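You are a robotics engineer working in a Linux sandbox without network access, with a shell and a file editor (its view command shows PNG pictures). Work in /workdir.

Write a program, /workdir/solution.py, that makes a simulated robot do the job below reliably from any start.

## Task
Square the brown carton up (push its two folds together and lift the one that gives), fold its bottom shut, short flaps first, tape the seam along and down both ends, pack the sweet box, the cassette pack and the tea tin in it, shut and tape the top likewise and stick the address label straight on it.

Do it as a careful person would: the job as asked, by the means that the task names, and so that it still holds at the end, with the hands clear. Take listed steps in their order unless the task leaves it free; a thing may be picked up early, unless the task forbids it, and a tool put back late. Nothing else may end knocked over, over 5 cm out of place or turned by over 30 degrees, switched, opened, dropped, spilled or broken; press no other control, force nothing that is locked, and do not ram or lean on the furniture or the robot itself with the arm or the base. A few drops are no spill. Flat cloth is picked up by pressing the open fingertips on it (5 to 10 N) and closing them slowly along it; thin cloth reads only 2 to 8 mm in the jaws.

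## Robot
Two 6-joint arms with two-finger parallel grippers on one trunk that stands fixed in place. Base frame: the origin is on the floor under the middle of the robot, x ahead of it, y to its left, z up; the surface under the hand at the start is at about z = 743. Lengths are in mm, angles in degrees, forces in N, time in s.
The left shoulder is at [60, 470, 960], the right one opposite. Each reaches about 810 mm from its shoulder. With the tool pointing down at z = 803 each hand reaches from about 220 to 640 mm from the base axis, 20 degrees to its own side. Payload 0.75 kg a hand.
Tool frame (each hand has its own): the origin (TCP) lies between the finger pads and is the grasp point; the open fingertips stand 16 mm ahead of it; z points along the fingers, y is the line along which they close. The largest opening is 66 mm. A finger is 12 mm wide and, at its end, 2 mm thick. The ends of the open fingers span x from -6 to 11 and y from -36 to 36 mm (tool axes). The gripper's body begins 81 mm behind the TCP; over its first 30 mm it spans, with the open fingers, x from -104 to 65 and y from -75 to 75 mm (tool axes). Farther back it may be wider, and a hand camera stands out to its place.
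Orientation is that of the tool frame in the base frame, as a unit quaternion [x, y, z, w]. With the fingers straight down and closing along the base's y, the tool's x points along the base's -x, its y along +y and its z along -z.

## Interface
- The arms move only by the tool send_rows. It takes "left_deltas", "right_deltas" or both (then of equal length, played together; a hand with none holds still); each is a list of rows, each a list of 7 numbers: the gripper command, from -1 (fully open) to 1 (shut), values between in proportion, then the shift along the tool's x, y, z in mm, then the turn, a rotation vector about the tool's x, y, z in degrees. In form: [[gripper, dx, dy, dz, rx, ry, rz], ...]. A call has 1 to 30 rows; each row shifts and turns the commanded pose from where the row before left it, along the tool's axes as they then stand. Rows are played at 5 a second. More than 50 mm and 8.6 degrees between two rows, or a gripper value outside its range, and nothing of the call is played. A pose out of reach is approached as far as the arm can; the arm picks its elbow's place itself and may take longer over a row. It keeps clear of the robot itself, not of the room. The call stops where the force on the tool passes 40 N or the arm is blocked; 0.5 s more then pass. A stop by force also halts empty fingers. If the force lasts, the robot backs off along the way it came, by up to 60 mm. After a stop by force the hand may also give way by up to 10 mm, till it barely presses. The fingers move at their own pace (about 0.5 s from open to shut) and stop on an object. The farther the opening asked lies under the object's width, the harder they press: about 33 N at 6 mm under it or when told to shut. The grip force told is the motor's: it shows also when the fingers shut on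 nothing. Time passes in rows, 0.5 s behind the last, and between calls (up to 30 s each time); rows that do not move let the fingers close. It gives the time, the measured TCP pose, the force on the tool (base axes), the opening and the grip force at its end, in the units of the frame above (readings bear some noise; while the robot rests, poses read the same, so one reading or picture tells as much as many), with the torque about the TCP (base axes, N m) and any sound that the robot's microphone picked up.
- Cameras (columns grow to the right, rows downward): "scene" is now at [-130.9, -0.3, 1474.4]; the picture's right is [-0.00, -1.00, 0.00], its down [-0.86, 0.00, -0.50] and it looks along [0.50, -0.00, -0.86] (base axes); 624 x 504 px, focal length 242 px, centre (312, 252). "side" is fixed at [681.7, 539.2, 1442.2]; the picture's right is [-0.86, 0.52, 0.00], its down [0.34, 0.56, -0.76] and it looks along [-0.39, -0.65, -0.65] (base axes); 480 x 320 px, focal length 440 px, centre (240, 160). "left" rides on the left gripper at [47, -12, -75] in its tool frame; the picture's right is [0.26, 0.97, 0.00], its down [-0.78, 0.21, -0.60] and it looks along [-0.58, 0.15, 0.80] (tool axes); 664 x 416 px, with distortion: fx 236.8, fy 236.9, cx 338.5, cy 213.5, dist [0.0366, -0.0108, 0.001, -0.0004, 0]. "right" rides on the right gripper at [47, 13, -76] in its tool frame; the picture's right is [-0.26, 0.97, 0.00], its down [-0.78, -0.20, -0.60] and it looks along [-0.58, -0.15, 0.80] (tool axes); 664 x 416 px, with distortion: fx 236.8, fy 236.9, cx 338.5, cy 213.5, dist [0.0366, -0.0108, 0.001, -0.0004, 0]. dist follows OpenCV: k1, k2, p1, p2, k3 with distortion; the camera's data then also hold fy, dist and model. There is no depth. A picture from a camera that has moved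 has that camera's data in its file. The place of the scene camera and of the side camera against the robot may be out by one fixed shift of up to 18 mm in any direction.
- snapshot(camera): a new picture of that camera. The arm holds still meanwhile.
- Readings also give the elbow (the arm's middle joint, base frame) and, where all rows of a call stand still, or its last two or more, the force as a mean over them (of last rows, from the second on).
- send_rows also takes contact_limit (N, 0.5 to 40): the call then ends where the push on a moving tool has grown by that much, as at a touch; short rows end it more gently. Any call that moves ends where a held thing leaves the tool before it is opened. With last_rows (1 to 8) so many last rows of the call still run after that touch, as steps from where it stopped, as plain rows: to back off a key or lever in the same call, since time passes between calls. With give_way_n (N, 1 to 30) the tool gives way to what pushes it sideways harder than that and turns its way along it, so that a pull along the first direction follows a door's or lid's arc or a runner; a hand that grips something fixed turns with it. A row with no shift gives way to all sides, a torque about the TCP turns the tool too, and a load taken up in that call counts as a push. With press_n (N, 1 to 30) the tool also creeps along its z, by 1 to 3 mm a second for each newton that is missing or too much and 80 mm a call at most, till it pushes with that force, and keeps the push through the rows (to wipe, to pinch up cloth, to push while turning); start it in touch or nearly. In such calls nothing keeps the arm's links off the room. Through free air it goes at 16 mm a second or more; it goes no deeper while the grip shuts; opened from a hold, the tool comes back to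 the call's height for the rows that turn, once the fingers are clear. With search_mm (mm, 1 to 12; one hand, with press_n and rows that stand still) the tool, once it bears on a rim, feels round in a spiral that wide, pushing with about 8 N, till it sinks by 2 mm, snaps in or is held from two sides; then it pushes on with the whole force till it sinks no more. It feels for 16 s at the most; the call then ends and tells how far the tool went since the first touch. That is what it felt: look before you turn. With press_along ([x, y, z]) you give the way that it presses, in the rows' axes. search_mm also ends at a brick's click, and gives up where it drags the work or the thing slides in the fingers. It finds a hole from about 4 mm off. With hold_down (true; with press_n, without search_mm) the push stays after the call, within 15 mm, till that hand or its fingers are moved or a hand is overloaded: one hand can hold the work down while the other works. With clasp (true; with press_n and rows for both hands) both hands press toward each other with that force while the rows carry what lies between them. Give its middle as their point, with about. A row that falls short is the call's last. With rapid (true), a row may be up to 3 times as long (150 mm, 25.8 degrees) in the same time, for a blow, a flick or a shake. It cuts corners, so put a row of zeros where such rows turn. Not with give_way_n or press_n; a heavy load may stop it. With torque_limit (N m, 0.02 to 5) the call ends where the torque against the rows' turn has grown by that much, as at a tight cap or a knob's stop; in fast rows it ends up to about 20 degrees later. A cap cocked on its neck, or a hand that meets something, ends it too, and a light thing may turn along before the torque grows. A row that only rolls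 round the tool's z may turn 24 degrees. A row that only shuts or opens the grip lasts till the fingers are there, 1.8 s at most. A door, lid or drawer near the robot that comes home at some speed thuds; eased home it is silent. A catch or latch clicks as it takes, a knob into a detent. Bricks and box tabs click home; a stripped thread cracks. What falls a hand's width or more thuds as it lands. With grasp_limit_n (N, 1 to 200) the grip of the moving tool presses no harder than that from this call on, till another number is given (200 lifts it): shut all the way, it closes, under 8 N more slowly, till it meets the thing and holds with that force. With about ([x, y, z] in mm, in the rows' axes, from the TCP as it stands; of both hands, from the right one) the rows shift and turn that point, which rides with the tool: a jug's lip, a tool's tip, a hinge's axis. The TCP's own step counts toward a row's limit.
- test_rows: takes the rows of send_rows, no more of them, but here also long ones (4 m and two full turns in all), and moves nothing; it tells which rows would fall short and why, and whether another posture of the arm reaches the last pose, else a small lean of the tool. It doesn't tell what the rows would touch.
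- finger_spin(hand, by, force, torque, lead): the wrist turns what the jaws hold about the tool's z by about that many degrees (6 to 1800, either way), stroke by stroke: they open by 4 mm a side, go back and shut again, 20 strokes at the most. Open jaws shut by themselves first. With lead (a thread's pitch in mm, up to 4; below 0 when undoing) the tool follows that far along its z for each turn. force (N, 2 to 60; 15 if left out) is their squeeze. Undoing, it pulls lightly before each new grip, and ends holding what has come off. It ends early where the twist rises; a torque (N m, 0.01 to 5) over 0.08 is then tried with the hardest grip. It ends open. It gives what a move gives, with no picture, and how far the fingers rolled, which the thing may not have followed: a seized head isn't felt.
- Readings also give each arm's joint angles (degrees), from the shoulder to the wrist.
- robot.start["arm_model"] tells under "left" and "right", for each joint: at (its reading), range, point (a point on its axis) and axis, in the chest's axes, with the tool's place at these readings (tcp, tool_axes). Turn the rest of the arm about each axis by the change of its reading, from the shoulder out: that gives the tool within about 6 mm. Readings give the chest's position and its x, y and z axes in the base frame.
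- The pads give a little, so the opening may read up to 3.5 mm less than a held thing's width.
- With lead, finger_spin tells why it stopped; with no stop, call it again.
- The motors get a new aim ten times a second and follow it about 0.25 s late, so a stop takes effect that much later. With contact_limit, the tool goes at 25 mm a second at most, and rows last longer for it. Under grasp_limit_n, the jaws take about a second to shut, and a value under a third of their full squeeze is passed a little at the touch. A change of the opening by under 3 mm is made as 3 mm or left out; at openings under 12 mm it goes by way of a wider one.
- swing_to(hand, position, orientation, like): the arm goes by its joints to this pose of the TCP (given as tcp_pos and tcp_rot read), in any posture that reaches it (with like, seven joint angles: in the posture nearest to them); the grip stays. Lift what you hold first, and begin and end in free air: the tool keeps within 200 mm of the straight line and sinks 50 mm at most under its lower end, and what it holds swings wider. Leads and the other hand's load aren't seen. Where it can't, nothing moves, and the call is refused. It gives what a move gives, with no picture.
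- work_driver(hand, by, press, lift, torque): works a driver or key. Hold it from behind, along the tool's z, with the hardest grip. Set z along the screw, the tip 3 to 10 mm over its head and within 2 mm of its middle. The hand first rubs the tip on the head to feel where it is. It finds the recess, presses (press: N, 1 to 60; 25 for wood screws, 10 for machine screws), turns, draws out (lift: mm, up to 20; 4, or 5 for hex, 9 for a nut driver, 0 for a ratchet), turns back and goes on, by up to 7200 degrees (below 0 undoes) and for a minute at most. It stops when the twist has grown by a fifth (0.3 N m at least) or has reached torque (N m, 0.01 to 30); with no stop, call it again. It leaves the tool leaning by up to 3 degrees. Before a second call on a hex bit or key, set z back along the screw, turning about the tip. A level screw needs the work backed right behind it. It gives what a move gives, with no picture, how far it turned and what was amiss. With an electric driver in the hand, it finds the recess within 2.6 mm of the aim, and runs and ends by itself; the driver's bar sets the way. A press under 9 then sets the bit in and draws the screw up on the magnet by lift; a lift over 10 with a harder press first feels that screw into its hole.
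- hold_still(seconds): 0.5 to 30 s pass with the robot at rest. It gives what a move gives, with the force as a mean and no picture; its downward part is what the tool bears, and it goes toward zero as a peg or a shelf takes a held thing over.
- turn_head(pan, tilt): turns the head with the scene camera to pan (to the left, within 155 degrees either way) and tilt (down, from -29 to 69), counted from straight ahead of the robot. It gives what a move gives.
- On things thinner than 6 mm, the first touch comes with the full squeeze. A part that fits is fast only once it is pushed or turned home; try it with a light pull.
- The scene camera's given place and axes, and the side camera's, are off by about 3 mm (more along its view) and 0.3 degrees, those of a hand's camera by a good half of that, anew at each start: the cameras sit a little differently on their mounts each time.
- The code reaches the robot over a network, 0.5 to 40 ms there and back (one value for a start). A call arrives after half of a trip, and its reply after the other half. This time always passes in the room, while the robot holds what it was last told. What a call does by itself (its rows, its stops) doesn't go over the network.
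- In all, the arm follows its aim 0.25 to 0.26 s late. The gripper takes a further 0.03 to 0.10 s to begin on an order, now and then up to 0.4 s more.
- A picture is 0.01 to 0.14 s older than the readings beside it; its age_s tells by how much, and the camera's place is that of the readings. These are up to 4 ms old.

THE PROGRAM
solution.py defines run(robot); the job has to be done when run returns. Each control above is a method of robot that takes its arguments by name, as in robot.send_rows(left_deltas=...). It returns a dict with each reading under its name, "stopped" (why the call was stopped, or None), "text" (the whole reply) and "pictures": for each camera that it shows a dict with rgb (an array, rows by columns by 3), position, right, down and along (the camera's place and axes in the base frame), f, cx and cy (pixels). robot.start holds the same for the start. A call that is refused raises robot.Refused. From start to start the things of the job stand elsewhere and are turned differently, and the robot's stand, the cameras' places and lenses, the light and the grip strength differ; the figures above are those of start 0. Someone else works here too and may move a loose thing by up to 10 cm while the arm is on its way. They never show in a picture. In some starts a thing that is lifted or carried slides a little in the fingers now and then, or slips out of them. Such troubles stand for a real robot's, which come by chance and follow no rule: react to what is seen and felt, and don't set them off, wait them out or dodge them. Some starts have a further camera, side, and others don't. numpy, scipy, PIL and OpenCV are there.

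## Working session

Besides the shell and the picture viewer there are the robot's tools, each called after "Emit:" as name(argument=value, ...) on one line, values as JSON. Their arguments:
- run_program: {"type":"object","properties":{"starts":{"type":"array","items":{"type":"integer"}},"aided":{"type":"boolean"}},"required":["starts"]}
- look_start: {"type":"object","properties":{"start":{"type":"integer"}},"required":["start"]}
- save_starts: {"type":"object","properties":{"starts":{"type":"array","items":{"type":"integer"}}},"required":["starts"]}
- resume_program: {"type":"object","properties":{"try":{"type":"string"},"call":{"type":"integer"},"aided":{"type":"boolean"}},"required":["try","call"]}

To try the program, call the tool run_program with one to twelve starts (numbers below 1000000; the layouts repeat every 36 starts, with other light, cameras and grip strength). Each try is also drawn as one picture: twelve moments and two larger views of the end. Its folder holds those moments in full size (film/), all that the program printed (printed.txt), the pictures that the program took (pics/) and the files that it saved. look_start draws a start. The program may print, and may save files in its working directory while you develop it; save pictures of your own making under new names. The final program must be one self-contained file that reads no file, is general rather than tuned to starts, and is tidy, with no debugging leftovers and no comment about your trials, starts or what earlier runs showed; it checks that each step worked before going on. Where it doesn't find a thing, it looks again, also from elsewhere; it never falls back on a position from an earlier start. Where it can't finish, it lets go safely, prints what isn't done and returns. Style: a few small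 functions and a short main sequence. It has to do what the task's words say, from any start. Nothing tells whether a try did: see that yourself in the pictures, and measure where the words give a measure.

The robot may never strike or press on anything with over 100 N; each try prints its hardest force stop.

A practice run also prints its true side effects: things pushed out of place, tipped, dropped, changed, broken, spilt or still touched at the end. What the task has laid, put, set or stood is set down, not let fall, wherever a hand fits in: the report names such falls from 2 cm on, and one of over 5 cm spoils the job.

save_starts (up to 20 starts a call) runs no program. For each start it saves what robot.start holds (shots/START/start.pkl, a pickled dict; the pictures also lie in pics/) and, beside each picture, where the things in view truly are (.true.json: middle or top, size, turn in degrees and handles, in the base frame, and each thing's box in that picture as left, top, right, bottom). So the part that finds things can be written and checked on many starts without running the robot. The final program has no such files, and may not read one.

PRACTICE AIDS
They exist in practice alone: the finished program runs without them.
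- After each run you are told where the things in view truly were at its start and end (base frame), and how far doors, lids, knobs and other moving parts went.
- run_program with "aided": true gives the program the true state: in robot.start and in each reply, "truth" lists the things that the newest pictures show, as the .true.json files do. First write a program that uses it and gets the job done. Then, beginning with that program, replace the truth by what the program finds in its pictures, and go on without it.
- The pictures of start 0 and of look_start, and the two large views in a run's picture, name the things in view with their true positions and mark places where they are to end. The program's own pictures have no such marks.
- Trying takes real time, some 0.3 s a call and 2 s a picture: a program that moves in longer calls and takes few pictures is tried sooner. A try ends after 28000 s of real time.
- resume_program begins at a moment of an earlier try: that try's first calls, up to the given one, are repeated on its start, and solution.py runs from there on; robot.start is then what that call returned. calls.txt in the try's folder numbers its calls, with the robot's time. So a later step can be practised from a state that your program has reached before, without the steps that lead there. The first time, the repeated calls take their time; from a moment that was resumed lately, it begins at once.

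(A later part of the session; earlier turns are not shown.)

```bash
cd /workdir; cat src/p6_ways.py
```

```text
# ---------------------------------------------------------------- the hands' paths
# A path is a dict of legs, each a list of aims. These functions give the paths that a hand may take for one step.
# B is the carton's pose, with x along its seam and z up; F is the place on the table under it.

TIP, PAD = np.array([9.0, 0, 16]), np.array([2.0, 0, 16])       # the fingers' end: its edge under the camera, its middle


def raised(T, height):
    return pose(UP * height) @ T


def pointing(azimuth, lean):
    """The fingers point down, but by so much toward the azimuth, with the hand's camera beneath."""
    return rot(UP * azimuth) @ rot(Y * (180 - lean))


def touch(B, place, R, force=ZERO, width=None, point=TIP):
    return Aim(B @ pose(place - R @ point, R), B[:3, :3] @ force, point, width)


def drag_paths(start, goal, hand, alone=False):
    """Draw the flat carton over the table under the fingertips. One hand alone leads it; it takes both to turn it."""
    way = apply(inv(start), goal[:3, 3])
    spot = X * 50 + way / norm(way / (80, 45, 1) + 1e-6) if alone else X * (-90 if hand == "left" else 95)
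    for lean, azimuth in itertools.product((10, 14), (0, 30, -30) if hand == "left" else (180, 140, 90, 270)):
        def aim(F, height, push=0):
            return touch(F, spot + UP * (height + np.interp(spot[0], (-110, 40), (7, 12))), pointing(azimuth, lean), -UP * push, 0, PAD)

        yield {"near": [aim(start, 45), aim(start, 12)], "touch": [aim(start, 0), aim(start, -1, 6)],
               "carry": [aim(goal, -1, 6)], "leave": [aim(goal, 3), aim(goal, 45)]}


def unturned(start, goal):
    """Where the flat carton is drawn to before it is turned."""
    return pose(apply(goal, X * 30) - apply(start, X * 30)) @ start


def square_paths(F, hand, squeeze=0, level=11, opened=0):
    """Push the folds together and lift the right one in an arc; then draw it far past square, as the card springs back."""
    for sway, way in itertools.product((0, 12), (1, -1)):
        def aim(u, height, tilt, force=ZERO):
            R = rot(X * sway) @ axes((SIDE[hand] * sin(tilt), 0, -cos(tilt)), -way * Y)
            width, point = (0, (2, -2 * way, 16)) if hand == "left" else (66, (2, -33 * way, 12))
            return touch(F, (u, 0, height), R, force, width, np.array(point, float))

        def by_fold(gap, above, push=0):
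            return aim(LENGTH / 2 + WIDTH * cos(opened) + gap, max(level + above, WIDTH * sin(opened) + above / 2), 17, -X * push)

        def arc(angle):
            angle = max(angle, opened + 3)
            fold = np.array([LENGTH + WIDTH * cos(angle), 0, WIDTH * sin(angle)])
            force = np.interp(angle, (8, 25, 50), (squeeze + 4, 13, 6)) * unit(fold)
            if hand == "left":
                return aim(-107, 1, np.interp(angle, (10, 95), (23, 49)), force * X - 2 * UP)
            return aim(fold[0] - 108, fold[2], 18.5 - angle / 10, -force)

        def over(angle, push, above=0):
            return aim(112 + WIDTH * cos(angle), 14 + WIDTH * sin(angle) + above, -5, -(UP + X / 4) * push)

        if hand == "left":
            path = {"near": [aim(-123, 60, 23), aim(-123, 14, 23)], "touch": [*[aim(-123, 1, 23, -2 * UP)] * 2, aim(-111, 1, 23, -2 * UP), *[aim(-109, 1, 23, X * squeeze - 2 * UP)] * 3],
                    "pop": [aim(-108, 1, tilt, X * squeeze - 2 * UP) for tilt in (23, 23, 20, 18, 20, 23, 26, 29, 26, 23)]}
            rest = {"leave": [aim(-112, 3, 46), aim(-150, 45, 46), aim(-215, 105, 46)]}
        else:
            path = {"near": [by_fold(18, 50), by_fold(14, 6)], "touch": [*[by_fold(gap, 0) for gap in (11, 9, 1)], *[by_fold(0, 0, squeeze)] * 3],
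                    "pop": [by_fold(0, 14, squeeze)] * 10}
            rest = {"press": [aim(122, 146, 10, -9 * UP - 4 * X), aim(122, 160, -2, -9 * UP - 2 * X)],
                    "over": [*[over(a, 9) for a in (90, 100, 110, 120)], over(120, 5, -29)], "back": [over(120, 0, -18), over(118, 0, 62)]}
        yield {**path, "start": [arc(15), arc(25), arc(36)], "lift": [arc(50), arc(65), arc(85)], **rest}


def clasp(poses, side, spot, width, squeeze, attitude):
    """Press on an end wall of the carton through a list of its poses; attitude(B) is the hand's, in the carton's axes."""
    def aim(B, gap, force=0):
        return touch(B, (-side * (END + gap), *spot), attitude(B), side * X * force, width, PAD)

    start, end = poses[0], poses[-1]
    return {"touch": [aim(start, 22), aim(start, 8), aim(start, 0), aim(start, 0, squeeze)],
            "carry": [aim(B, 0, squeeze) for B in [*dense(poses, 25, 7), end]], "leave": [aim(end, 0), aim(end, 6), aim(end, 22)]}


def roll_paths(B, F, angle, hand):
    """Lift the carton, roll it about its seam and set it down at F. The open fingertips only grip when nearly square on it."""
    flip = angle == -180
    lifted, end = raised(B, F[2, 3] + 185 - B[2, 3]), raised(F, 185) @ turn(X * 180 * flip)
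    poses = [B, lifted, lifted @ turn(X * angle / 2), end, raised(end, (LID if flip else STAND) - 185)]
    for roll in (0, -15, 15, -30, 30):
        R = rot(X * (angle + roll)) @ axes(SIDE[hand] * X, -UP)
        yield clasp(poses, SIDE[hand], (0, -22), 66, 11, lambda B: R @ rot(Y * -10 * (B[2, :3] @ R[:, 0])))


def slide_paths(poses, hand):
    """Slide the standing carton between the backs of the shut fingers."""
    side = SIDE[hand]
    for sway, way in itertools.product((0, -20, 20, -40, 45), (1, -1)):
        R = rot(X * sway) @ axes((side * sin(32), 0, -cos(32)), -way * Y)
        yield clasp(poses, side, (-52, 20), 0, 4, lambda B: R)


def flap_point(u, side, angle, radius, off):
    """A point by a long flap that is folded inward by the angle, so far off its middle plane to the outside."""
    return u, side * (HINGE[1] - radius * sin(angle) + off * cos(angle)), 53 + radius * cos(angle) + off * sin(angle)


def flare_paths(B, hand, _):
    """Fold a long flap outward."""
    side = SIDE[hand]
    legs = {"fold": [(0, 115, -22), (0, 55, -22), *[(-angle, 52, -4) for angle in range(0, 115, 19)]], "leave": [(-60, 52, -25), (-10, 115, -25)]}
    for lean, azimuth in itertools.product((30, 42), (0, -25, 25)):
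        R = pointing(90 - 90 * side + azimuth, lean)
        yield {leg: [touch(B, flap_point(-8 * side, side, *point), R, width=0) for point in arc] for leg, arc in legs.items()}


SHORT_ARC = [(-35, 60), (-5, 55), (20, 42), (35, 22), (38, -2)]     # inward and upward from a short flap's hinge


def tuck_paths(B, hand, _):
    """Fold a short flap of the empty carton right in and pinch it to its wall, so that it stays down."""
    side = SIDE[hand]
    legs = {"fold": [*[(*point, 66) for point in (*SHORT_ARC, (33, -15), (26, -27))], (22, -27, 50), (18, -27, 35), (14, -27, 16)],
            "leave": [(18, -27, 35), (26, -27, 66), (33, -15, 66), (38, 0, 66), (10, 105, 66)]}
    for tilt in (10, 20, 0, 25):
        R = rot(-Y * side * tilt) @ pointing(90, 25)
        yield {leg: [touch(B, (side * (inward - HINGE[0]), 45, 49 + up), R, width=width, point=16 * UP - Y * side * width / 2)
                     for inward, up, width in points] for leg, points in legs.items()}


def shut_paths(B, hand, flaps):
    """Both hands fold the short flaps. The left one straddles the far long flap and pinches it over them for the right one to press."""
    for lean, azimuth in itertools.product((45, 55, 35), (0, 15, -15)) if hand == "left" else ():
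        def aim(inward, up, tilt, width=66, back=0):
            R = rot(X * tilt) @ pointing(azimuth, lean)
            place = np.array([inward - HINGE[0], 33 - flaps[FAR] / 4, 49 + up]) - R[:, 2] * back
            return touch(B, place, R, width=width, point=TIP - Y * (width / 2 + 1))

        pinch, out = [aim(*SHORT_ARC[-1], 50, width) for width in (66, 55, 44, 33, 22, 22, 22, 22)], [aim(38, 3, 50, 36, 80)] * 3
        yield {"fold": [*[aim(*point, 0.8 * flaps[FAR]) for point in SHORT_ARC], *pinch, aim(38, 3, 50, 36), *out], "leave": out}
    for lean, azimuth in itertools.product((35, 45, 28), (160, 135, 180)) if hand == "right" else ():
        def aim(*place, push=0):
            return touch(B, place, pointing(azimuth, lean), -UP * push, 0)

        short, over = [aim(HINGE[0] - inward, -15, 49 + up) for inward, up in SHORT_ARC], [aim(75, -20, 140), aim(50, 46, 140), *[aim(50, 40, 75)] * 3]
        yield {"fold": [*short, *short[-1:] * 5, *over, aim(50, 38, LID), aim(50, 38, LID, push=14)],
               "leave": [aim(50, 38, LID + up) for up in (10, 50, 85)]}


def fold_paths(B, hand, flaps):
    """Both hands fold the long flaps, pushing against each other. A hand whose flap is far ahead backs the carton's wall instead."""
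    angle = flaps[FAR if hand == "left" else NEAR]
    legs = {"fold": [(angle, 53, 32, 0), *[(a, 53, 3, 0) for a in np.linspace(angle, 50, 5)], (70, 53, 3, 6), (88, 53, 2, 12)],
            "leave": [(75, 53, 5, 0), (45, 53, 12, 0), (35, 53, 75, 0)]}
    if angle > flaps[LONG].min() + 30:
        legs = {"fold": [(0, -12, 32, 0), *[(0, -12, 2, 0)] * 7], "leave": [(0, up, 32, 0) for up in (-12, 60)]}
    for azimuth, lean in itertools.product((-40, -25, -55) if hand == "left" else (115, 135, 90), (60, 50)):
        yield {leg: [touch(B, flap_point(0, SIDE[hand], *point), pointing(azimuth, np.interp(point[0], (20, 70), (lean, 45))), -UP * push, 0)
                     for *point, push in arc] for leg, arc in legs.items()}


def hold_path(B):
    """The left hand comes down with a finger on either long flap. Once the tape holds them, it moves beside the seam."""
    legs = {"hold": [(-60, 26, 80, -35, 66, 0), (-60, 24, 38, -35, 66, 0), (-60, 8, 20, -35, 66, 2), (-60, 2, 3, -35, 66, 6),
                     (-60, 0, 3, -50, 66, 6), (-60, 0, 0, -50, 66, 14)],
            "aside": [(-60, 0, 9, -50, 66, 0), (-45, 58, 8, -55, 0, 0), (-45, 58, 0, -55, 0, 0), (-45, 58, 0, -55, 0, 18)]}
    return {leg: [touch(B, (u, v, LID + up), pointing(azimuth, 50), -UP * push, width) for u, v, up, azimuth, width, push in points]
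            for leg, points in legs.items()}


def shove_paths(G, goal):
    """Slide the tape gun over the table by its handle."""
    for lean, azimuth in itertools.product((0, 15, -15, 30, -30), (0, 180)):
        aims = [touch(T, (-52, -17.5, 12), pointing(azimuth, lean), point=PAD) for T in (raised(G, 65), G, goal, raised(goal, 65))]
        yield {"touch": [aim._replace(width=56) for aim in aims[:2]], "carry": aims[2:3], "leave": aims[3:]}


GUN_GRIP = pose((-56, -17.5, 24), axes((cos(50), 0, -sin(50)), UP))
GUN_HELD = pose((-56, -17.5, 24), axes((cos(39), 0, -sin(39)), UP))
CANT = 15       # the roller leans on its free end, which keeps the gun's side plate off the carton


def rolling(B, grip, u, down, face, slant, twist=0, push=0, v=0):
    """The roller bears on the carton so far along and below its top; face is -90 on the first end, 0 on top, 90 on the last.

    The gun slants by so much from the upright, and the hand is turned on by twist, as the gun yields in its grip."""
    normal, travel = np.array([-sin(face), 0, cos(face)]), np.array([-cos(face), 0, -sin(face)])
    R = rot(-travel * CANT) @ axes(-Y, (sin(slant), 0, -cos(slant))) @ rot(X * twist / 2)
    T = B @ pose((u, v, LID - down) + 17.5 * normal, R) @ pose(-ROLLER) @ turn(-UP * twist, grip[:3, 3]) @ grip
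    return Aim(T, B[:3, :3] @ (0.35 * travel - normal) * push, apply(inv(grip), ROLLER))


TAPING = {"near": [(END + 25, 20, -90, 12), (END + 22, 62, -90, 12)],
          "up": [(END + 2, 62, -90, 12), (END, 48, -90, 12, 8, 4), (END, 0, -90, 20, 8, 4), (END, 0, -45, 22, 6, 3),
                 (END - 10, 0, 0, 22, 4, 3), (80, 0, 0, 14, 2, 5, 3), (55, 0, 0, 3, 0, 8, 4), (30, 0, 0, 3, 0, 8, 4)],
          "along": [(-95, 0, 0, 3, 0, 8, 4), (-END - 4, 0, 0, 10, 0, 5, 4), (-END - 10, -5, 45, 30, -2, 0, 6), (-END - 12, 16, 90, 66, -3, 0, 8)],
          "down": [(-END, 14, 90, 66, -7, 7, 6), (-END + 5, 61, 90, 59, -7, 7, 8)],
          "cut": [(-END, 63, 90, 42, -6, 3, 8), (-END - 25, 58, 90, 46, -3, 0, 8), (-END - 30, -40, 90, 30)]}


def tape_path(B, grip):
    return {leg: [rolling(B, grip, *point) for point in points] for leg, points in TAPING.items()}


def look_paths(B, hand):
    """Look at an end wall."""
    for lean, turned in itertools.product((15, 30, 0), (0, -25, 25, -45, 45)):
        R = pointing(90 - 90 * SIDE[hand] + turned, lean)
        yield {"at": [touch(B, (-SIDE[hand] * END, 0, LID + 10) + 75 * np.cross(UP, R[:, 1]), R, width=66)]}


# Where each of the goods is to stand in the carton (x, y, turn) and how far the hand leans that puts it there.
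PACKING = {"sweet box": (-25, 21, 8, 0), "cassette pack": (-30, -30, 8, 0), "tea tin": (72, -22, 0, 28)}


def goods_grip(name, azimuth, lean):
    """A low thing is held by the very fingertips, to keep the gripper's body high."""
    return pose(UP * max(GOODS[name][2] - 13, 32), pointing(azimuth, lean)) @ pose(X * -2)


def jaws_for(name):
    return min(GOODS[name][1] + 22, 66) if name in GOODS else 56


def pick_paths(name, T, grip):
    alike = range(0, 360, {"tea tin": 30, "tape gun": 360}.get(name, 180))
    ends = [T] if T[2, 2] > 0.5 else [T, T @ turn(Y * 180, UP * GOODS[name][2] / 2)]
    poses = (end @ turn(UP * angle) @ grip for end in ends for angle in alike)
    return ({"at": [Aim(P, width=jaws_for(name))]} for P in poses if abs(P[2, 1]) < 0.1 < -P[2, 2])


def packing_grips(name):
    lean = PACKING[name][3]
    return [goods_grip(name, 0, lean), goods_grip(name, 180, -1.3 * lean)]


def pack_path(B, name, grip):
    """Into the middle of the carton's mouth, sideways and down onto its floor."""
    x, y, turned, _ = PACKING[name]
    places = [(0.6 * x, -25, 105), (0.7 * x, 0.6 * y, 45), (x, y, 25), (x, y, -35), (x, y, -47)]
    aims = [Aim(B @ pose(place, rot(UP * turned)) @ grip) for place in places]
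    return {"lower": aims, "leave": aims[::-1]}


def label_aim(L, R, y, height, width):
    """The jaws lie over and under the near end of the label, whose middle is at L."""
    return touch(L, (0, y, height), R, width=width, point=PAD - 9 * UP)


def label_grips():
    for azimuth, way in itertools.product((0, 25, -25, 50, -50, 75, -75), (1, -1)):
        yield rot(X * -29) @ rot(UP * azimuth) @ axes(Y, way * X)


def peel_path(feeder, R):
    L = feeder @ OFFERED
    return {"near": [label_aim(L, R, -80, 8, 26), label_aim(L, R, -68, 8, 26)], "touch": [label_aim(L, R, -35, 8, 26)],
            "lift": [label_aim(L, R, -35, 34, 0), label_aim(L, R, -43, 80, 0)]}


def lay_path(L, R):
    return {"lay": [label_aim(L, R, *place, 0) for place in ((-22, 80), (-22, 46), (-30, 29), (-34, 16), (-35, 10))],
            "leave": [label_aim(L, R, *place, 14) for place in ((-35, 15), (-35, 15), (-35, 15), (-68, 15), (-100, 45))]}


def smooth_paths(L):
    """Press the label's far end down, and all of it once the other hand has let go."""
    dabs = [(x, y, *dab) for y in (-30, 0, 30) for x in (-16, 16) for dab in ((8, 0), (0, 0), (0, 7), (0, 7), (8, 0))]
    legs = {"press": [(0, 25, 50, 0), (0, 25, 8, 0), (0, 25, 0, 0), (0, 25, 0, 7), (0, 25, 0, 7)], "dab": [(0, 25, 8, 0), *dabs, (16, 30, 50, 0)]}
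    for lean, azimuth in itertools.product((25, 35, 45), (-90, -115, -65, -140, -40, -165, -15)):
        yield {leg: [touch(L, place, pointing(azimuth, lean), -UP * push, 0) for *place, push in points] for leg, points in legs.items()}
```

```bash
cd /workdir; cat src/p7_plan.py src/p9_main.py
```

```text
# ---------------------------------------------------------------- where to work


def lattice(low, high):
    return np.array(list(itertools.product(*(np.linspace(a, b, int((b - a) / 45) + 2) for a, b in zip(low, high)))))


# The room that the carton takes up when flat, while it is squared and rolled, when it stands, and with its flaps spread.
FLAT_ROOM = lattice((-112, -129, 0), (262, 129, 8))
SQUARING_ROOM = np.vstack([lattice((-112, -129, 0), (200, 129, 160)), lattice((200, -129, 0), (255, 129, 50)),
                           lattice((-220, -129, 80), (-150, 129, 120)), lattice((-END, -151, 120), (END, 151, 260))])
STANDING_ROOM = lattice((-END, -FLANK, 0), (END, FLANK, 260))
SPREAD_ROOM = lattice((-END, -155, 75), (END, 155, 150))
SHELF = np.array([(55, -85), (55, 80), (-50, 0)])      # the goods wait on the robot's plate, where both arms reach
SHELVED = block(pose(UP * PLATE_TOP), (-125, -105, 0), (110, 100, 70))
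ASIDE = ("table", "carton", *GOODS)


def places_near(place, x, y, turns):
    """Places round the given one, the nearest first."""
    shifts = [shift + UP * turned for shift in grid(x, y, 25) for turned in turns]
    return [place[:3] + shift for shift in sorted(shifts, key=lambda shift: norm(shift * (1, 1, 4)))]


def best_place(places, ratings):
    """The place whose worst rating is best, and that rating. Early places need not be as good as late ones."""
    best = -20, places[0]
    for i, place in enumerate(places):
        needed, worst = best[0] + 0.5, 99
        for rating in ratings(place):
            worst = min(worst, rating)
            if worst < needed:
                break
        else:
            best = worst, place
        if best[0] > (1.5 if i == 0 else 6 - i / 60):
            break
    return best


class Plan:
    """Where the tape gun is to lie, where the carton is squared and rolled, and where it is packed and taped."""

    def __init__(self, cell):
        self.cell, self.home, plans = cell, cell.state["tape gun"].copy(), []
        for reach in (0, 60, 150):
            rating, gun = best_place(places_near(self.home[:3] - Y * reach, 250, 25 if reach else 150, range(-30, 46, 15)), self.gun_ratings)
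            cell.state["tape gun"] = np.array([*gun, 0])
            squaring, self.square = best_place(places_near(np.array([380, -130, -90]), 150, 150, (0, -8, 8)), self.square_ratings)
            taping, tape = best_place(places_near(np.array([410, -110, -40]), 125, 175, range(-20, 31, 10)), self.tape_ratings)
            plans.append((min(rating, squaring, taping), gun, self.square, tape))
            self.log = getattr(self, "log", []) + [(rating, gun, squaring, self.square, taping, tape)]
            if plans[-1][0] > 1.5:
                break
        cell.state["tape gun"] = self.home.copy()
        _, self.gun, self.square, self.tape = max(plans, key=first)

    def rate(self, hand, paths, but=ASIDE, load=NO_LOAD, shelved=True):
        return self.cell.arms.choose(hand, paths, [SHELVED] * shelved + self.cell.obstacles(*but), load)[0]

    def clearance(self, room, poses, overhang, but=ASIDE):
        """Rates how freely something gets through these poses on the table."""
        points = apply(dense(poses, 40, 10), room)
        parts = [part for part in self.cell.obstacles(*but) if part is not PLATE or room is not FLAT_ROOM]
        parts.append(block(self.cell.frame("feeder") @ OFFERED, (-30, -45, -50), (30, 45, 50)))
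        beyond = distance(points[:, room[:, 2] == 0] - UP * 12, self.cell.parts("table")).max(1)
        gaps = np.minimum(distance(points, parts).min(1) - 8, overhang - beyond) / 2
        return gaps[-1] if gaps.min() > gaps[0] - 1 else gaps.min()

    def gun_ratings(self, place):
        home, G, but = self.cell.spot(self.home), self.cell.spot(place), ("table", "tape gun", *GOODS)
        yield self.rate("right", [{"at": [Aim(G @ GUN_GRIP, width=56)]}], but)
        if norm(place - self.home[:3]) > 1:
            yield self.clearance(np.vstack([lattice((-153, -28, 0), (-20, -7, 43)), lattice((-20, -55, 0), (153, 55, 55))]), [home, G], 20, but)
            yield self.rate("right", shove_paths(home, G), but)

    def square_ratings(self, place):
        start, F = self.cell.spot(self.cell.state["carton"]), self.cell.spot(place)
        halfway = unturned(start, F)
        yield self.clearance(SQUARING_ROOM, [F], 60)
        yield self.clearance(FLAT_ROOM, [start, halfway, F], 70) + 4
        for hand in SIDE:
            yield self.rate(hand, tuck_paths(raised(F, STAND), hand, 0))
            yield self.rate(hand, roll_paths(raised(F, STAND), F, -180, hand))
            yield self.rate(hand, roll_paths(F @ pose((20, 0, FLANK), rot(X * 90)), F, -90, hand))
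            yield self.rate(hand, square_paths(F, hand))
            yield self.rate(hand, drag_paths(halfway, F, hand))
        yield self.rate("right", drag_paths(start, halfway, "right", True))

    def tape_ratings(self, place):
        start, F = self.cell.spot(self.square), self.cell.spot(place)
        B, low = raised(F, STAND), raised(F, LID)
        yield self.clearance(STANDING_ROOM, [start, F], 25)
        yield self.clearance(np.vstack([STANDING_ROOM, SPREAD_ROOM]), [F], 25)
        for T, turned in itertools.product((B, low), (-4, 4)):
            yield self.rate("right", [tape_path(T @ turn(UP * turned), GUN_HELD)], (*ASIDE, "tape gun"), load_of("tape gun", GUN_HELD), T is B)
        for hand in SIDE:
            yield min(self.rate(hand, fold_paths(B, hand, np.zeros(4))), self.rate(hand, fold_paths(low, hand, np.array([-60, 90, 40, 90]))))
            yield min(self.rate(hand, shut_paths(low, hand, [-60] * 4)), self.rate(hand, flare_paths(low, hand, 0)))
            yield self.rate(hand, slide_paths([raised(start, LID), low], hand))
        yield min(self.rate("left", [hold_path(T)]) for T in (B, low))
        for name in GOODS:
            yield self.rate("right", (pack_path(low, name, grip) for grip in packing_grips(name)))

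    def labelling(self, B):
        """The best way to label the carton at B: its rating, the grip, the hands that lay and press, and the label's pose on it."""
        arms, parts = self.cell.arms, self.cell.obstacles("table", "carton")
        box, low_box = (block(B, (-END, -FLANK, -LID), (END, FLANK, top)) for top in (LID, LID - 16))
        places = [pose((0, 36 * side, LID), rot(UP * turned)) for side in (-1, 1) for turned in (-90, 90)]

        def rated(R, hands):
            peeling = arms.rate(hands[0], peel_path(self.cell.frame("feeder"), R), [box, *self.cell.obstacles(*ASIDE, "feeder")])[0]
            laying, L = max(((arms.rate(hands[0], lay_path(B @ L, R), [low_box, *parts])[0], L) for L in places), key=first)
            pressing = arms.choose(hands[1], smooth_paths(B @ L), parts)[0] if min(peeling, laying) > -6 else -6
            return min(peeling, laying, pressing), R, hands, L

        return best_of(itertools.starmap(rated, itertools.product(label_grips(), itertools.permutations(SIDE))), 4)

    def label_ratings(self, place):
        start, F = self.cell.spot(self.cell.state["carton"]), self.cell.spot(place)
        if steps(start, F, 1, 1) > 1:
            yield self.clearance(STANDING_ROOM, [start, F], 10)
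            yield min(self.rate(hand, slide_paths([raised(start, LID), raised(F, LID)], hand)) for hand in SIDE)
        yield 3 * self.labelling(raised(F, LID))[0]

    def label_place(self):
        return best_place(places_near(self.cell.state["carton"], 50, 225, [0])[::2], self.label_ratings)[1]
# ---------------------------------------------------------------- the job


def sequence(job):
    """The steps in their order: what each is for, and how it is done."""
    yield "finding the things", job.cell.survey
    plan = Plan(job.cell)
    for _ in GOODS:
        yield "making room", job.shelve
    yield "making room", job.shove_gun, plan.gun
    yield "making room", job.drag, plan.square
    yield "squaring the carton", job.square
    yield "standing it up", job.roll, -90, plan.square
    yield "shutting its bottom", job.bend, tuck_paths, SHORT, 90
    yield "shutting its bottom", job.slide, plan.tape
    yield "taping its bottom", job.tape, plan.gun
    yield "turning it over", job.slide, plan.square
    yield "turning it over", job.roll, -180, plan.square
    yield "packing it", job.slide, plan.tape
    yield "packing it", job.bend, flare_paths, LONG, -60
    for name in GOODS:
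        yield f"packing the {name}", job.pack, name
    yield "shutting its top", job.bend, shut_paths, [*SHORT, FAR], (88, 88, 40)
    yield "taping its top", job.tape, plan.gun
    yield "putting the tape gun back", job.shove_gun, plan.home
    yield "labelling it", job.slide, plan.label_place()
    yield "labelling it", job.label, plan
    yield "labelling it", job.check_label
    yield "taking the hands away", job.park, *SIDE


def run(robot):
    job = Job(robot)
    for purpose, *step in sequence(job):
        try:
            job.attempt(SIDE, *step)
        except Failed as failure:
            print(f"Not done: {purpose}, and all that follows it ({failure}).")
            return
```

```bash
cd /workdir; cat src/p8_steps.py
```

```text
# ---------------------------------------------------------------- the steps of the job


def moved(paths, shift):
    return {hand: {leg: [aim._replace(T=shift @ aim.T) for aim in aims] for leg, aims in path.items()} for hand, path in paths.items()}


def both(paths, hands=SIDE):
    """The same kind of path for either hand."""
    return {hand: lambda T, hand=hand: paths(T, hand) for hand in hands}


class Job:
    def __init__(self, robot):
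        self.cell = Cell(robot)
        self.arms, self.state = self.cell.arms, self.cell.state

    def reach(self, hand, paths, but, above=0, alone=False):
        """Choose a path and take the hand to its start, or so high above it. If it works alone, the other one makes way."""
        rating, postures, path = self.arms.choose(hand, paths, self.cell.obstacles("table", *but), self.arms[hand].load)
        if rating < -6:
            raise Failed(f"the {hand} hand does not get at the {but[0]}")
        if alone and self.arms.room(hand, postures, [])[0].min() < MARGIN:
            self.park(OTHER[hand])
        self.arms.travel(hand, shifted(hand, postures[0], UP * above), next(iter(path.values()))[0].width)
        return path

    def approach(self, name, above=0, **ways):
        """Take the hands to a thing and look at it from there. Each way gives a hand's paths for a pose of the thing."""
        for _ in range(3):
            before, paths = self.cell.frame(name), {}
            for hand, way in ways.items():
                paths[hand] = self.reach(hand, way(before), [name], above, not (paths or self.arms[OTHER[hand]].force.any()))
            self.cell.locate(name, *ways)
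            if steps(before, self.cell.frame(name), 12, 5) == 1:
                return moved(paths, self.cell.frame(name) @ inv(before))
        raise Failed(f"the {name} is not where it was seen")

    def expect(self, name, place, length=15, angle=6):
        """Check that a thing has come to lie where it was taken."""
        self.state[name] = np.array((*place, 0)[:4], float)
        self.cell.locate(name, *SIDE)
        return steps(self.cell.spot(place), self.cell.spot(self.state[name]), length, angle) == 1

    def rise(self, hand, height=80, step=20):
        self.arms.swing(hand, [shifted(hand, self.arms[hand].q, UP * height * share) for share in (0.4, 1)], step)

    def sink(self, hand, T):
        posture = self.arms[hand].posture(T)
        self.arms.swing(hand, [shifted(hand, posture, UP * height) for height in (65, 30, 0)], 12)

    def park(self, *hands):
        for hand in hands:
            self.arms.travel(hand, PARK)

    def feel(self, hand):
        """Look how a hand holds its load."""
        self.cell.locate_held(hand)
        return self.arms[hand].load.grip

    def pick(self, hand, name, grip):
        """Lift a thing. The tape gun is held loosely at first, so that its handle comes to lean on the gripper."""
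        path = self.approach(name, 70, **{hand: lambda T: pick_paths(name, T, grip)})[hand]
        self.sink(hand, path["at"][0].T)
        self.arms.grip(hand, GOODS[name][1] - 15 if name in GOODS else 0, 12)
        self.arms[hand].load = load_of(name, grip if name in GOODS else GUN_HELD)
        self.rise(hand, 100, 15)
        if name not in GOODS:
            self.arms.grip(hand, 0)

    def put(self, hand, place):
        """Set down what a hand holds."""
        arm = self.arms[hand]
        name, grip = arm.load[:2]

        def resting(grip):
            return self.cell.spot(place) @ (pose(grip[:3, 3], GUN_GRIP[:3, :3]) if name == "tape gun" else grip)

        self.reach(hand, [{"at": [Aim(resting(grip))]}], [name], 65)
        self.sink(hand, raised(resting(self.feel(hand)), -1))
        arm.load, self.state[name], self.cell.toppled[name] = NO_LOAD, np.array((*place, 0)[:4], float), False
        self.arms.grip(hand, jaws_for(name))
        self.rise(hand)
        self.cell.locate(name, hand)

    def shelving(self, name, spot):
        """The best way to take one of the goods to a spot on the plate: its rating, the hand, the grip and the place."""
        cell, arms = self.cell, self.arms

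        def rated(lean, hand, azimuth):
            grip, parts = goods_grip(name, azimuth, lean), cell.obstacles("table", name)
            places = [(*spot, turned, PLATE_TOP - self.state["table"][3]) for turned in (0, 180, 30, -30, 150, 210)]
            aims = [Aim(raised(cell.spot(place), 12) @ grip, width=66) for place in places]
            putting, place = best_of((arms.rate(hand, {"at": [aim]}, parts, load_of(name, grip))[0], place) for aim, place in zip(aims, places))
            return min(putting, arms.choose(hand, pick_paths(name, cell.frame(name), grip), parts)[0]), name, hand, grip, place

        leans = (55, 62) if cell.toppled.get(name) else (0, 20, -20, 35, -35)
        return best_of(itertools.starmap(rated, itertools.product(leans, SIDE, (0, 180))), 6)

    def shelve(self):
        """Move one of the goods to a free spot on the plate: of those that are not there yet, the one that is easiest to get at."""
        places = {name: self.state[name][:2] for name in GOODS if name in self.state}
        waiting = [name for name, place in places.items() if norm(SHELF - place).min() > 30 or self.cell.toppled.get(name)]

        def free_spot(name):
            return max(SHELF, key=lambda spot: min([70, *[norm(places[other] - spot) for other in places if other != name]]))

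        if waiting:
            _, name, hand, grip, place = max((self.shelving(name, free_spot(name)) for name in waiting), key=first)
            self.park(OTHER[hand])
            self.pick(hand, name, grip)
            self.put(hand, place)

    def shove_gun(self, place):
        if steps(self.cell.frame("tape gun"), self.cell.spot(place), 18, 9) > 1:
            paths = self.approach("tape gun", right=lambda G: shove_paths(G, self.cell.spot(place)))
            self.arms.follow(paths, touch=10)
            self.arms.grip("right", 0)
            self.arms.follow(paths, carry=12)
            self.arms.grip("right", 56)
            self.arms.follow(paths, leave=15)
            if not self.expect("tape gun", place, 18, 9):
                raise Failed("the tape gun is not in place")

    def drag(self, place):
        """Draw the flat carton to where it can be squared, and turn it there."""
        goal = self.cell.spot(place)
        for _ in range(4):
            if steps(self.floor(), goal, 14, 5) == 1:
                return
            halfway = unturned(self.floor(), goal)
            hands, end = (["right"], halfway) if steps(self.floor(), halfway, 30, 1) > 1 else (SIDE, goal)
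            beyond = end @ turn(UP * 3 * np.sign(round(rotvec(inv(self.floor()) @ end)[2])))
            paths = self.approach("carton", **both(lambda _, hand: drag_paths(self.floor(), beyond, hand, end is halfway), hands))
            self.arms.follow(paths, near=12, touch=3, carry=8, leave=15)
            self.expect("carton", (*end[:2, 3], heading(end[:3, 0])))

    def floor(self):
        return self.cell.spot(self.state["carton"])

    def square(self):
        arms, state = self.arms, self.state

        def span():
            return norm(np.subtract(*[apply(arms[hand].tool, paths[hand]["pop"][0].point) for hand in SIDE]))

        for grasp in ((14, 11), (14, 13), (17, 9), (20, 11)):
            paths = self.approach("carton", **both(lambda _, hand: square_paths(self.floor(), hand, *grasp, state["square"][0])))
            arms.follow(paths, near=10, touch=6)
            flat = span()
            arms.follow(paths, pop=8, start=10)
            if span() < flat - 9 or state["square"][0] > 15:
                break
            arms.move(10, **{hand: (path["near"] + path["touch"] + path["start"])[::-1] for hand, path in paths.items()})
        else:
            raise Failed("neither fold gives")
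        state["square"][0] = 89
        arms.follow(paths, lift=12, press=4, leave=20, over=10)
        arms.wait(8)
        arms.follow(paths, back=10)
        self.cell.locate("carton", *SIDE)
        if abs(state["square"][0] - 90) > 12:
            raise Failed("the carton does not stay square")

    def roll(self, angle, place):
        """Stand the carton up by a quarter turn, or turn it over."""
        paths = self.approach("carton", **both(lambda B, hand: roll_paths(B, self.cell.spot(place), angle, hand)))
        self.arms.follow(paths, touch=12, carry=22, leave=12)
        self.cell.lying, self.cell.flipped, self.cell.taped, self.state["flaps"] = False, angle == -180, False, np.zeros(4)
        self.expect("carton", place)

    def slide(self, place):
        goal = self.cell.spot(place)
        if steps(self.floor(), goal, 12, 5) > 1:
            paths = self.approach("carton", **both(lambda B, hand: slide_paths([B, goal @ inv(self.floor()) @ B], hand)))
            self.arms.follow(paths, touch=12, carry=20, leave=12)
            if not self.expect("carton", place, 12, 5):
                raise Failed("the carton does not follow the hands")

    def check_flaps(self, flaps, angles, share):
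        before = self.state["flaps"].copy()
        self.state["flaps"][flaps] = angles
        self.cell.locate("carton", *SIDE)
        self.cell.track_flaps(self.cell.views, before)
        if (self.state["flaps"][flaps] / angles).min() < share:
            raise Failed("the flaps do not stay folded")

    def fold(self, ways):
        """Both hands fold some flaps and hold them for the card to set."""
        paths = self.approach("carton", **both(lambda B, hand: ways(B, hand, self.state["flaps"])))
        self.arms.follow(paths, fold=10)
        self.arms.wait(3)
        return paths

    def bend(self, ways, flaps, angles):
        """Fold some flaps so that they come to rest at about these angles."""
        self.arms.follow(self.fold(ways), leave=15)
        self.check_flaps(flaps, angles, 0.6)

    def shut(self):
        """Fold the long flaps. The left hand takes both of them over and stays on the seam."""
        if not self.cell.taped:
            self.arms.move(15, left=self.fold(fold_paths)["left"]["leave"])
            self.state["flaps"][LONG] = 88, 45
        self.arms.follow(self.approach("carton", left=lambda B: [hold_path(B)]), hold=10)
        self.rise("right")
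        self.check_flaps(LONG, 88, 0.85)

    def bring(self, name, grip, path):
        """The right hand fetches a thing to the start of its path on the carton. Gives that path for the thing as it is held."""
        self.pick("right", name, grip)
        self.approach("carton", right=lambda B: [path(B, self.arms["right"].load.grip)])
        return path(self.cell.frame("carton"), self.feel("right"))

    def tape(self, rest):
        """Shut the long flaps, run the gun up one end, along the seam and down the other end, and lay it down."""
        cell = self.cell
        self.shut()
        paths = {"right": self.attempt(["right"], self.bring, "tape gun", GUN_GRIP, tape_path), "left": hold_path(cell.frame("carton"))}
        self.arms.follow(paths, near=10, up=5, aside=12, along=7, down=4, cut=8)
        self.attempt(["right"], self.lay_down, rest)
        self.rise("left")
        cell.taped, self.state["square"][0] = True, 90
        self.approach("carton", **both(look_paths))
        gaps = cell.tape_gaps()
        if (gaps < END).sum() > 85:
            cell.taped, self.state["flaps"][LONG] = False, 50
        if len(gaps):
            raise Failed("the tape has gaps")

    def lay_down(self, place):
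        if not self.arms["right"].load.name:
            self.pick("right", "tape gun", GUN_GRIP)
        self.put("right", place)

    def pack(self, name):
        arms, cell = self.arms, self.cell
        if not self.packed(name):
            self.shelve()
            self.park("left")
            B, parts = cell.frame("carton"), cell.obstacles("table", "carton")
            _, grip = best_of((arms.rate("right", pack_path(B, name, grip), parts)[0], grip) for grip in packing_grips(name))
            paths = {"right": self.bring(name, grip, lambda B, grip: pack_path(B, name, grip))}
            arms.follow(paths, lower=12)
            T, arms["right"].load = cell.frame(name), NO_LOAD
            self.state[name] = np.array([*T[:2, 3], heading(T[:3, 0]), 8])
            arms.grip("right", GOODS[name][1] + 8)
            arms.follow(paths, leave=20)
            cell.locate(name, "right")
        if not self.packed(name):
            raise Lost(name)
        del self.state[name]

    def packed(self, name):
        return (np.abs(apply(inv(self.cell.frame("carton")), self.cell.frame(name)[:3, 3]))[:2] < HINGE).all()

    def label(self, plan):
        """One hand peels the label and lays it on a long flap; the other one presses it on."""
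        arms, cell = self.arms, self.cell
        _, R, (hand, other), L = plan.labelling(cell.frame("carton"))
        paths = self.approach("feeder", **{hand: lambda F: [peel_path(F, R)]})
        arms.follow(paths, near=6, touch=6)
        arms.grip(hand, 0)
        arms.follow(paths, lift=6)
        paths = self.approach("carton", **{hand: lambda B: [lay_path(B @ L, R)]})
        self.state["label"] = cell.place(cell.frame("feeder") @ OFFERED)
        if cell.score(cell.views, "label")[0] > 0.4:
            raise Failed("the label stays on its feeder")
        self.state["label"] = cell.place(cell.frame("carton") @ L)
        arms.follow(paths, lay=7)
        paths[other] = self.reach(other, smooth_paths(cell.frame("label")), ["carton"])
        arms.follow(paths, press=8, leave=6, dab=8)

    def check_label(self):
        self.approach("carton", **both(look_paths))
        found = self.cell.track(self.cell.views, "label") > 0.25
        if not (found and self.packed("label") and abs(wrap(self.state["label"][2] - self.state["carton"][2], 90)) < 6):
            raise Failed("the label is not straight on the carton")

    def let_go(self, hands):
        """Get the hands clear and put back what they hold, as far as that goes."""
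        def put_back(hand):
            if self.arms[hand].load.name:
                self.put(hand, self.state[self.arms[hand].load.name])

        for action, hand in itertools.product((self.arms.ease, self.rise, put_back, self.park), hands):
            with contextlib.suppress(Failed):
                action(hand)

    def attempt(self, hands, step, *arguments):
        """Try a step a few times. After a failure these hands get clear, and what is lost is looked for."""
        for tries_left in (3, 2, 1, 0):
            try:
                return step(*arguments)
            except Failed as failure:
                self.let_go(hands)
                if not tries_left:
                    raise
                if isinstance(failure, Lost):
                    self.cell.recover(failure.name, "right")
```

```bash
cd /workdir; cat mk; echo ------; cat dev/harness.py; echo ------; cat dev/dog.py; echo -----; cat dev/shim.py; echo -----; cat outs; echo ----; cat /tmp/t6.py
```

```text
#!/usr/bin/env python3
# mk [TRUTH=2 VERB=1 STOP=99 DOG=3600 CK=runs/x/ck5.pkl X=extra.py]
import sys,glob,base64,pickle,subprocess
o=dict(TRUTH=0,VERB=0,STOP=99,DOG=4000,CK='',MARK='',FILM='',MAXF=3,EVERY=1,X=''); o.update(a.split('=') for a in sys.argv[1:])
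R=lambda f:open(f if f[0]=='/' else '/workdir/'+f).read()
src='\n\n'.join(open(f).read() for f in sorted(glob.glob('/workdir/src/p*.py')))
src+='\n'+R('dev/dog.py').replace('900',str(o['DOG']))+R('dev/shim.py')+R('dev/truth.py')+R('dev/harness.py')
src+=f"\nTRUTH,VERB,STOP={o['TRUTH']},{o['VERB']},{o['STOP']}\nMARK,FILM,MAXF=[{o['MARK']}],[{o['FILM']}],{o['MAXF']}\nEVERY={o['EVERY']}\nCK=None\n"
if o['CK']:
    b=open(o['CK'],'rb').read(); src+=f"CK=pickle.loads(base64.b64decode({base64.b64encode(b)}))\n"; print('resume at call',pickle.loads(b)['n'])
if o['X']: src+=R(o['X'])
open('/workdir/solution.py','w').write(src); compile(src,'s','exec'); subprocess.run('date')
------
import base64,copy
STAMP=[0]; LOG=[]; VIEWS=[]
def fresh(n0): return {k:t for k,t in R.T.items() if t['n']>n0}
def cstate(C): return dict(state=copy.deepcopy(C.state),**{k:copy.deepcopy(v) for k,v in C.__dict__.items() if k not in('state','arms','robot','views')})
_snap=Cell.snap
def snap(C,c):
    v=_snap(C,c); VIEWS.append((c,dict(v.picture,rgb=cv2.imencode('.jpg',v.rgb,[1,96,cv2.IMWRITE_JPEG_SAMPLING_FACTOR,0x111111])[1]),v.joints,v.widths)); return v
Cell.snap=snap
def loads(C): return {h:(C.arms[h].load.name,C.arms[h].load.grip) for h in SIDE}
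def keep(**k): LOG.append(0); pickle.dump(dict(k,views=VIEWS[:],step=STAMP[0],call=R.n,loads=loads(J.cell)),open(f'obs{len(LOG):03d}.pkl','wb')); VIEWS.clear()
_loc,_held,_sur=Cell.locate,Cell.locate_held,Cell.survey
def survey(C):
    _sur(C); keep(kind='survey',T=R.T,after=cstate(C))
    E={n:[(C.state[k]-v)[:3] for k,v in true_state(C,R.T,n).items() if k==n] for n in THINGS}
    print(' dz',f(C.state['table'][3]-R.T['sweet box']['foot_top_z'][0],1),*[n[:4]+f(e) for n,e in E.items() if np.abs(e).max(initial=0)>3.5])
def locate(C,n,*h,**k):
    n0=R.n; VIEWS.clear(); before=cstate(C); trouble=None; out=None
    try: out=_loc(C,n,*h,**k)
    except Failed as e: trouble=e
    T=fresh(n0); ts=true_state(C,T,n) if T else {}; keep(kind='locate',name=n,kw=k,before=before,after=cstate(C),T=T,true=ts)
    E={k:C.state[k]-v for k,v in ts.items()}; bad=any(abs(e[:2 if n=='tea tin' else 4]).max()>(20 if k=='flaps' else 12) for k,e in E.items() if not(k=='flaps' and C.taped)); mv=norm(C.state[n][:2]-before['state'][n][:2])
    if mv>25: print(f'[o{len(LOG)} {n[:4]} moved {mv:.0f}]',end=' ')
    if VERB or bad or trouble: print(f'  o{len(LOG)}',n[:5],*[f(v[:3] if k==n else v) for k,v in ts.items()],*(['err',*map(f,E.values())] if bad and TRUTH<2 else []),trouble or '')
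    if TRUTH>1 or TRUTH and (bad or trouble): C.state.update(ts)
    elif trouble: raise trouble
    return out
def held(C,h):
    n,g=C.arms[h].load[:2]; n0=R.n; VIEWS.clear(); before=cstate(C); _held(C,h); G=C.arms[h].load.grip; T=fresh(n0); t=true_grip(C,T,h,n,G); keep(kind='held',name=n,hand=h,grip=g,got=G,before=before,T=T,true=t)
    p=ROLLER if n=='tape gun' else UP*20; e=apply(inv(G),p)-apply(inv(t),p); d=apply(inv(G),p)-apply(inv(g),p)
    if norm(e)>9 or norm(d)>12: print(f'  o{len(LOG)} held',n[:5],'slid',f(d),'err',f(e),end=' ')
Cell.locate,Cell.locate_held,Cell.survey=locate,held,survey
_rec=Cell.recover
def recover(C,n,h):
    n0=R.n; VIEWS.clear(); before=cstate(C)
    try: _rec(C,n,h)
    finally: T=fresh(n0); t=T.get(TN.get(n,n),{}); keep(kind='seek',name=n,before=before,T=T,true={}); print(f'  o{len(LOG)} sought',n[:5],f(C.state[n]),C.toppled.get(n),*[t.get(k,'') for k in('centre','yaw','tilt')])
Cell.recover=recover
_tg=Cell.tape_gaps
def tg(C):
    g=_tg(C)
    if len(g): print('[gaps',len(g),f(g[[0,-1]]-END),end='] ')
    return g
Cell.tape_gaps=tg
_tf=Cell.track_flaps
def tf(C,V,b):
    a=C.state['flaps'].copy(); _tf(C,V,b)
    if np.abs(a-C.state['flaps']).max()>15: print('[flaps',f(a),f(C.state['flaps']),end='] ')
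Cell.track_flaps=tf
def mark(J,*tag):
    x=[R.T.get('left wall',{}).get('now')]; a=J.arms['right']
    if a.load.name=='tape gun':
        g=true_grip(J.cell,R.T,'right','tape gun',a.load.grip); C=J.cell; B=C.spot(true_state(C,fresh(R.n-1),'carton')['carton'])@inv(J.floor())@C.frame('carton'); x=['rol',f(apply(inv(B)@a.tool@inv(g),ROLLER)-UP*LID),R.T['red tape gun']['tilt'],f(g[:3,3]),a.opening]
    print(' m',*tag,R.n,*[f(R.last[h+'_wrist_force'])+f((J.arms[h].tool-J.arms[h].aim)[:3,3]) for h in SIDE],*x)
Job.mark=mark
_lg=Job.let_go
def let_go(J,hs):
    import sys; e=sys.exc_info()[1]; print('FAILED',str(e)[:70],*[fr.name for fr in traceback.extract_tb(e.__traceback__)][1:4]); J.cell.snap('scene'); FAILS.append(0)
    if len(FAILS)>MAXF: raise KeyError('too many failures')
    _lg(J,hs)
Job.let_go=let_go; FAILS=[]
_call=Arms.call; JL=[]
def call(A,c,**k):
    r=_call(A,c,**k)
    for h in SIDE:
        a=A[h]
        if h+'_deltas' in k: JL.append((h,R.n,STAMP[0],a.load.weight,norm(a.force),a.sent,a.joints,a.meant,a.way,False))
    return r
Arms.call=call
_le=Arms.learn
def learn(A,*hs):
    for h in hs: a=A[h]; JL.append((h,R.n,STAMP[0],a.load.weight,norm(a.force),a.sent,a.joints,a.meant,a.way,True))
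    _le(A,*hs)
Arms.learn=learn
_fo=Arms.follow
def follow(A,paths,**legs):
    for k,v in legs.items():
        if STAMP[0] in FILM:
            P={h:p[k] for h,p in paths.items() if k in p}; n=len([*P.values()][0])
            for i in range(0,n,EVERY):
                A.move(v,**{h:p[i:i+EVERY] for h,p in P.items()}); n0=R.n; R.snapshot(camera='side' if SIDECAM else 'scene'); A['right'].load.name or print(*map(f,true_state(J.cell,fresh(n0),'carton').values()),end=''); mark(J,k,i)
            if k=='near': A.learn(*P)
            continue
        _fo(A,paths,**{k:v})
        if STAMP[0] in MARK: mark(J,k)
Arms.follow=follow
_Plan=Plan
def Plan(C):
    global PLAN
    if CK: PLAN=_Plan.__new__(_Plan); PLAN.__dict__.update(CK['plan'],cell=C)
    else: PLAN=_Plan(C); print(' plan',*[f'g{a:.0f}{f(g)} s{b:.0f}{f(q)} t{c:.0f}{f(t)}' for a,g,b,q,c,t in PLAN.log[-1:]])
    return PLAN
_seq=sequence
def sequence(job):
    global J
    J=job; C=job.cell
    if CK:
        C.state.update(CK['cell'].pop('state')); C.__dict__.update(CK['cell']); job.__dict__.update(CK['job'])
        for h in SIDE:
            a=job.arms[h]; a.__dict__.update(CK[h]); a.load=Load(*a.load)
    for i,step in enumerate(_seq(job)):
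        if CK and i<CK['i']: continue
        if i>=STOP: return
        STAMP[0]=i; print(f'{i}:{step[1].__name__}@{R.n+(CK["n"] if CK else 0)}',end=' ')
        if i: pickle.dump(dict(i=i,n=R.n+(CK['n'] if CK else 0),cell=cstate(C),job={k:v for k,v in job.__dict__.items() if k not in('cell','arms','state')},plan={k:v for k,v in PLAN.__dict__.items() if k!='cell'},**{h:{k:tuple(v) if k=='load' else v for k,v in job.arms[h].__dict__.items() if k!='state'} for h in SIDE}),open(f'ck{i}.pkl','wb'))
        yield step
_run=globals().get('run')
def run(robot):
    global R,SIDECAM
    try: robot.snapshot(camera='side'); SIDECAM=True
    except Exception: SIDECAM=False
    R=Rec(robot); R.n=int(SIDECAM); t0=time.process_time()
    try:
        if _run: _run(R)
        else:
            for what,step,*a in sequence(Job(R)): step(*a)
    except Failed as e: print('FAILED',e,[fr.name for fr in traceback.extract_tb(e.__traceback__)][1:])
    except Exception as e: print(repr(e),[(x.name,x.lineno) for x in traceback.extract_tb(e.__traceback__)][-4:])
    R.snapshot(camera='scene'); SIDECAM and R.snapshot(camera='side'); R.turn_head(pan=150,tilt=0); R.snapshot(camera='scene')
    pickle.dump(JL,open('joints.pkl','wb')); print('cpu',round(time.process_time()-t0),'t',R.last.get('t'))
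------
import threading as _th, os as _os
_dog=_th.Timer(900,lambda:_os._exit(3)); _dog.daemon=True; _dog.start()
-----
# ---- dev only
import builtins, pickle, time, traceback
np.set_printoptions(precision=1, suppress=True, linewidth=190)
OUT=open('out.txt','w')
def print(*a,**k): builtins.print(*a,**k,file=OUT,flush=True)
class Rec:
    def __init__(s,r): s.r=r; s.start=r.start; s.Refused=r.Refused; s.T={}; s.n=0; s.last=r.start; s.pics=[]; s.note(r.start)
    def note(s,rep):
        for t in rep.get('truth') or []: s.T[t['name'].replace('brown carton ','')]=dict(t,n=s.n)
        for l in rep['text'].split('\n'):
            if 'heard' in l or 'out of reach' in l or 'clear' in l: print(f'[{s.n}',l.replace('heard: ','')[:100],end='] ')
        if rep['stopped']: print('   !!',s.n,rep['stopped'][:85],rep.get('left_wrist_force'),rep.get('right_wrist_force'))
        if 'left_width' in rep: s.last=rep
    def __getattr__(s,k):
        def f(**kw):
            s.n+=1
            try: rep=getattr(s.r,k)(**kw)
            except s.Refused as e: print(f'[{s.n} refused',str(e)[:60],end='] '); raise
            s.note(rep)
            return rep
        return f
-----
#!/bin/bash
cd /workdir; N=${1:-$(ls -dt runs/* | head -1 | xargs basename | cut -c1-3)}
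for d in $(ls -dv runs/${N}_*); do echo "== $(basename $d)"; cat $d/out.txt | cut -c1-${W:-400}; done; date
----
exec(open('/workdir/dev/ev.py').read())
import collections
S=collections.defaultdict(list)
for o,C,V in allobs('09[023]','locate'):
    n=o['name']
    if n=='carton' and C.lying and C.state['square'][0]>3 and o['id'] not in('093_0/21','093_0/22'):
        k=C.track_opened(V); E=errs(C,o); print(o['id'],f(k,2),f(E['square']),f(E['carton'][:3]),end=' ')
    C.state.update(o['after']['state']); E=errs(C,o); good=norm(E[n][:2])<12 and abs(E.get('square',[0])[0])<15
    S[n[:5]+('L' if n=='carton' and C.lying else ''),good].append(C.score(V,n)[0])
print()
for k,v in sorted(S.items()): print(k[0],k[1],len(v),f(np.percentile(v,[0,5,50,100]),2))
```

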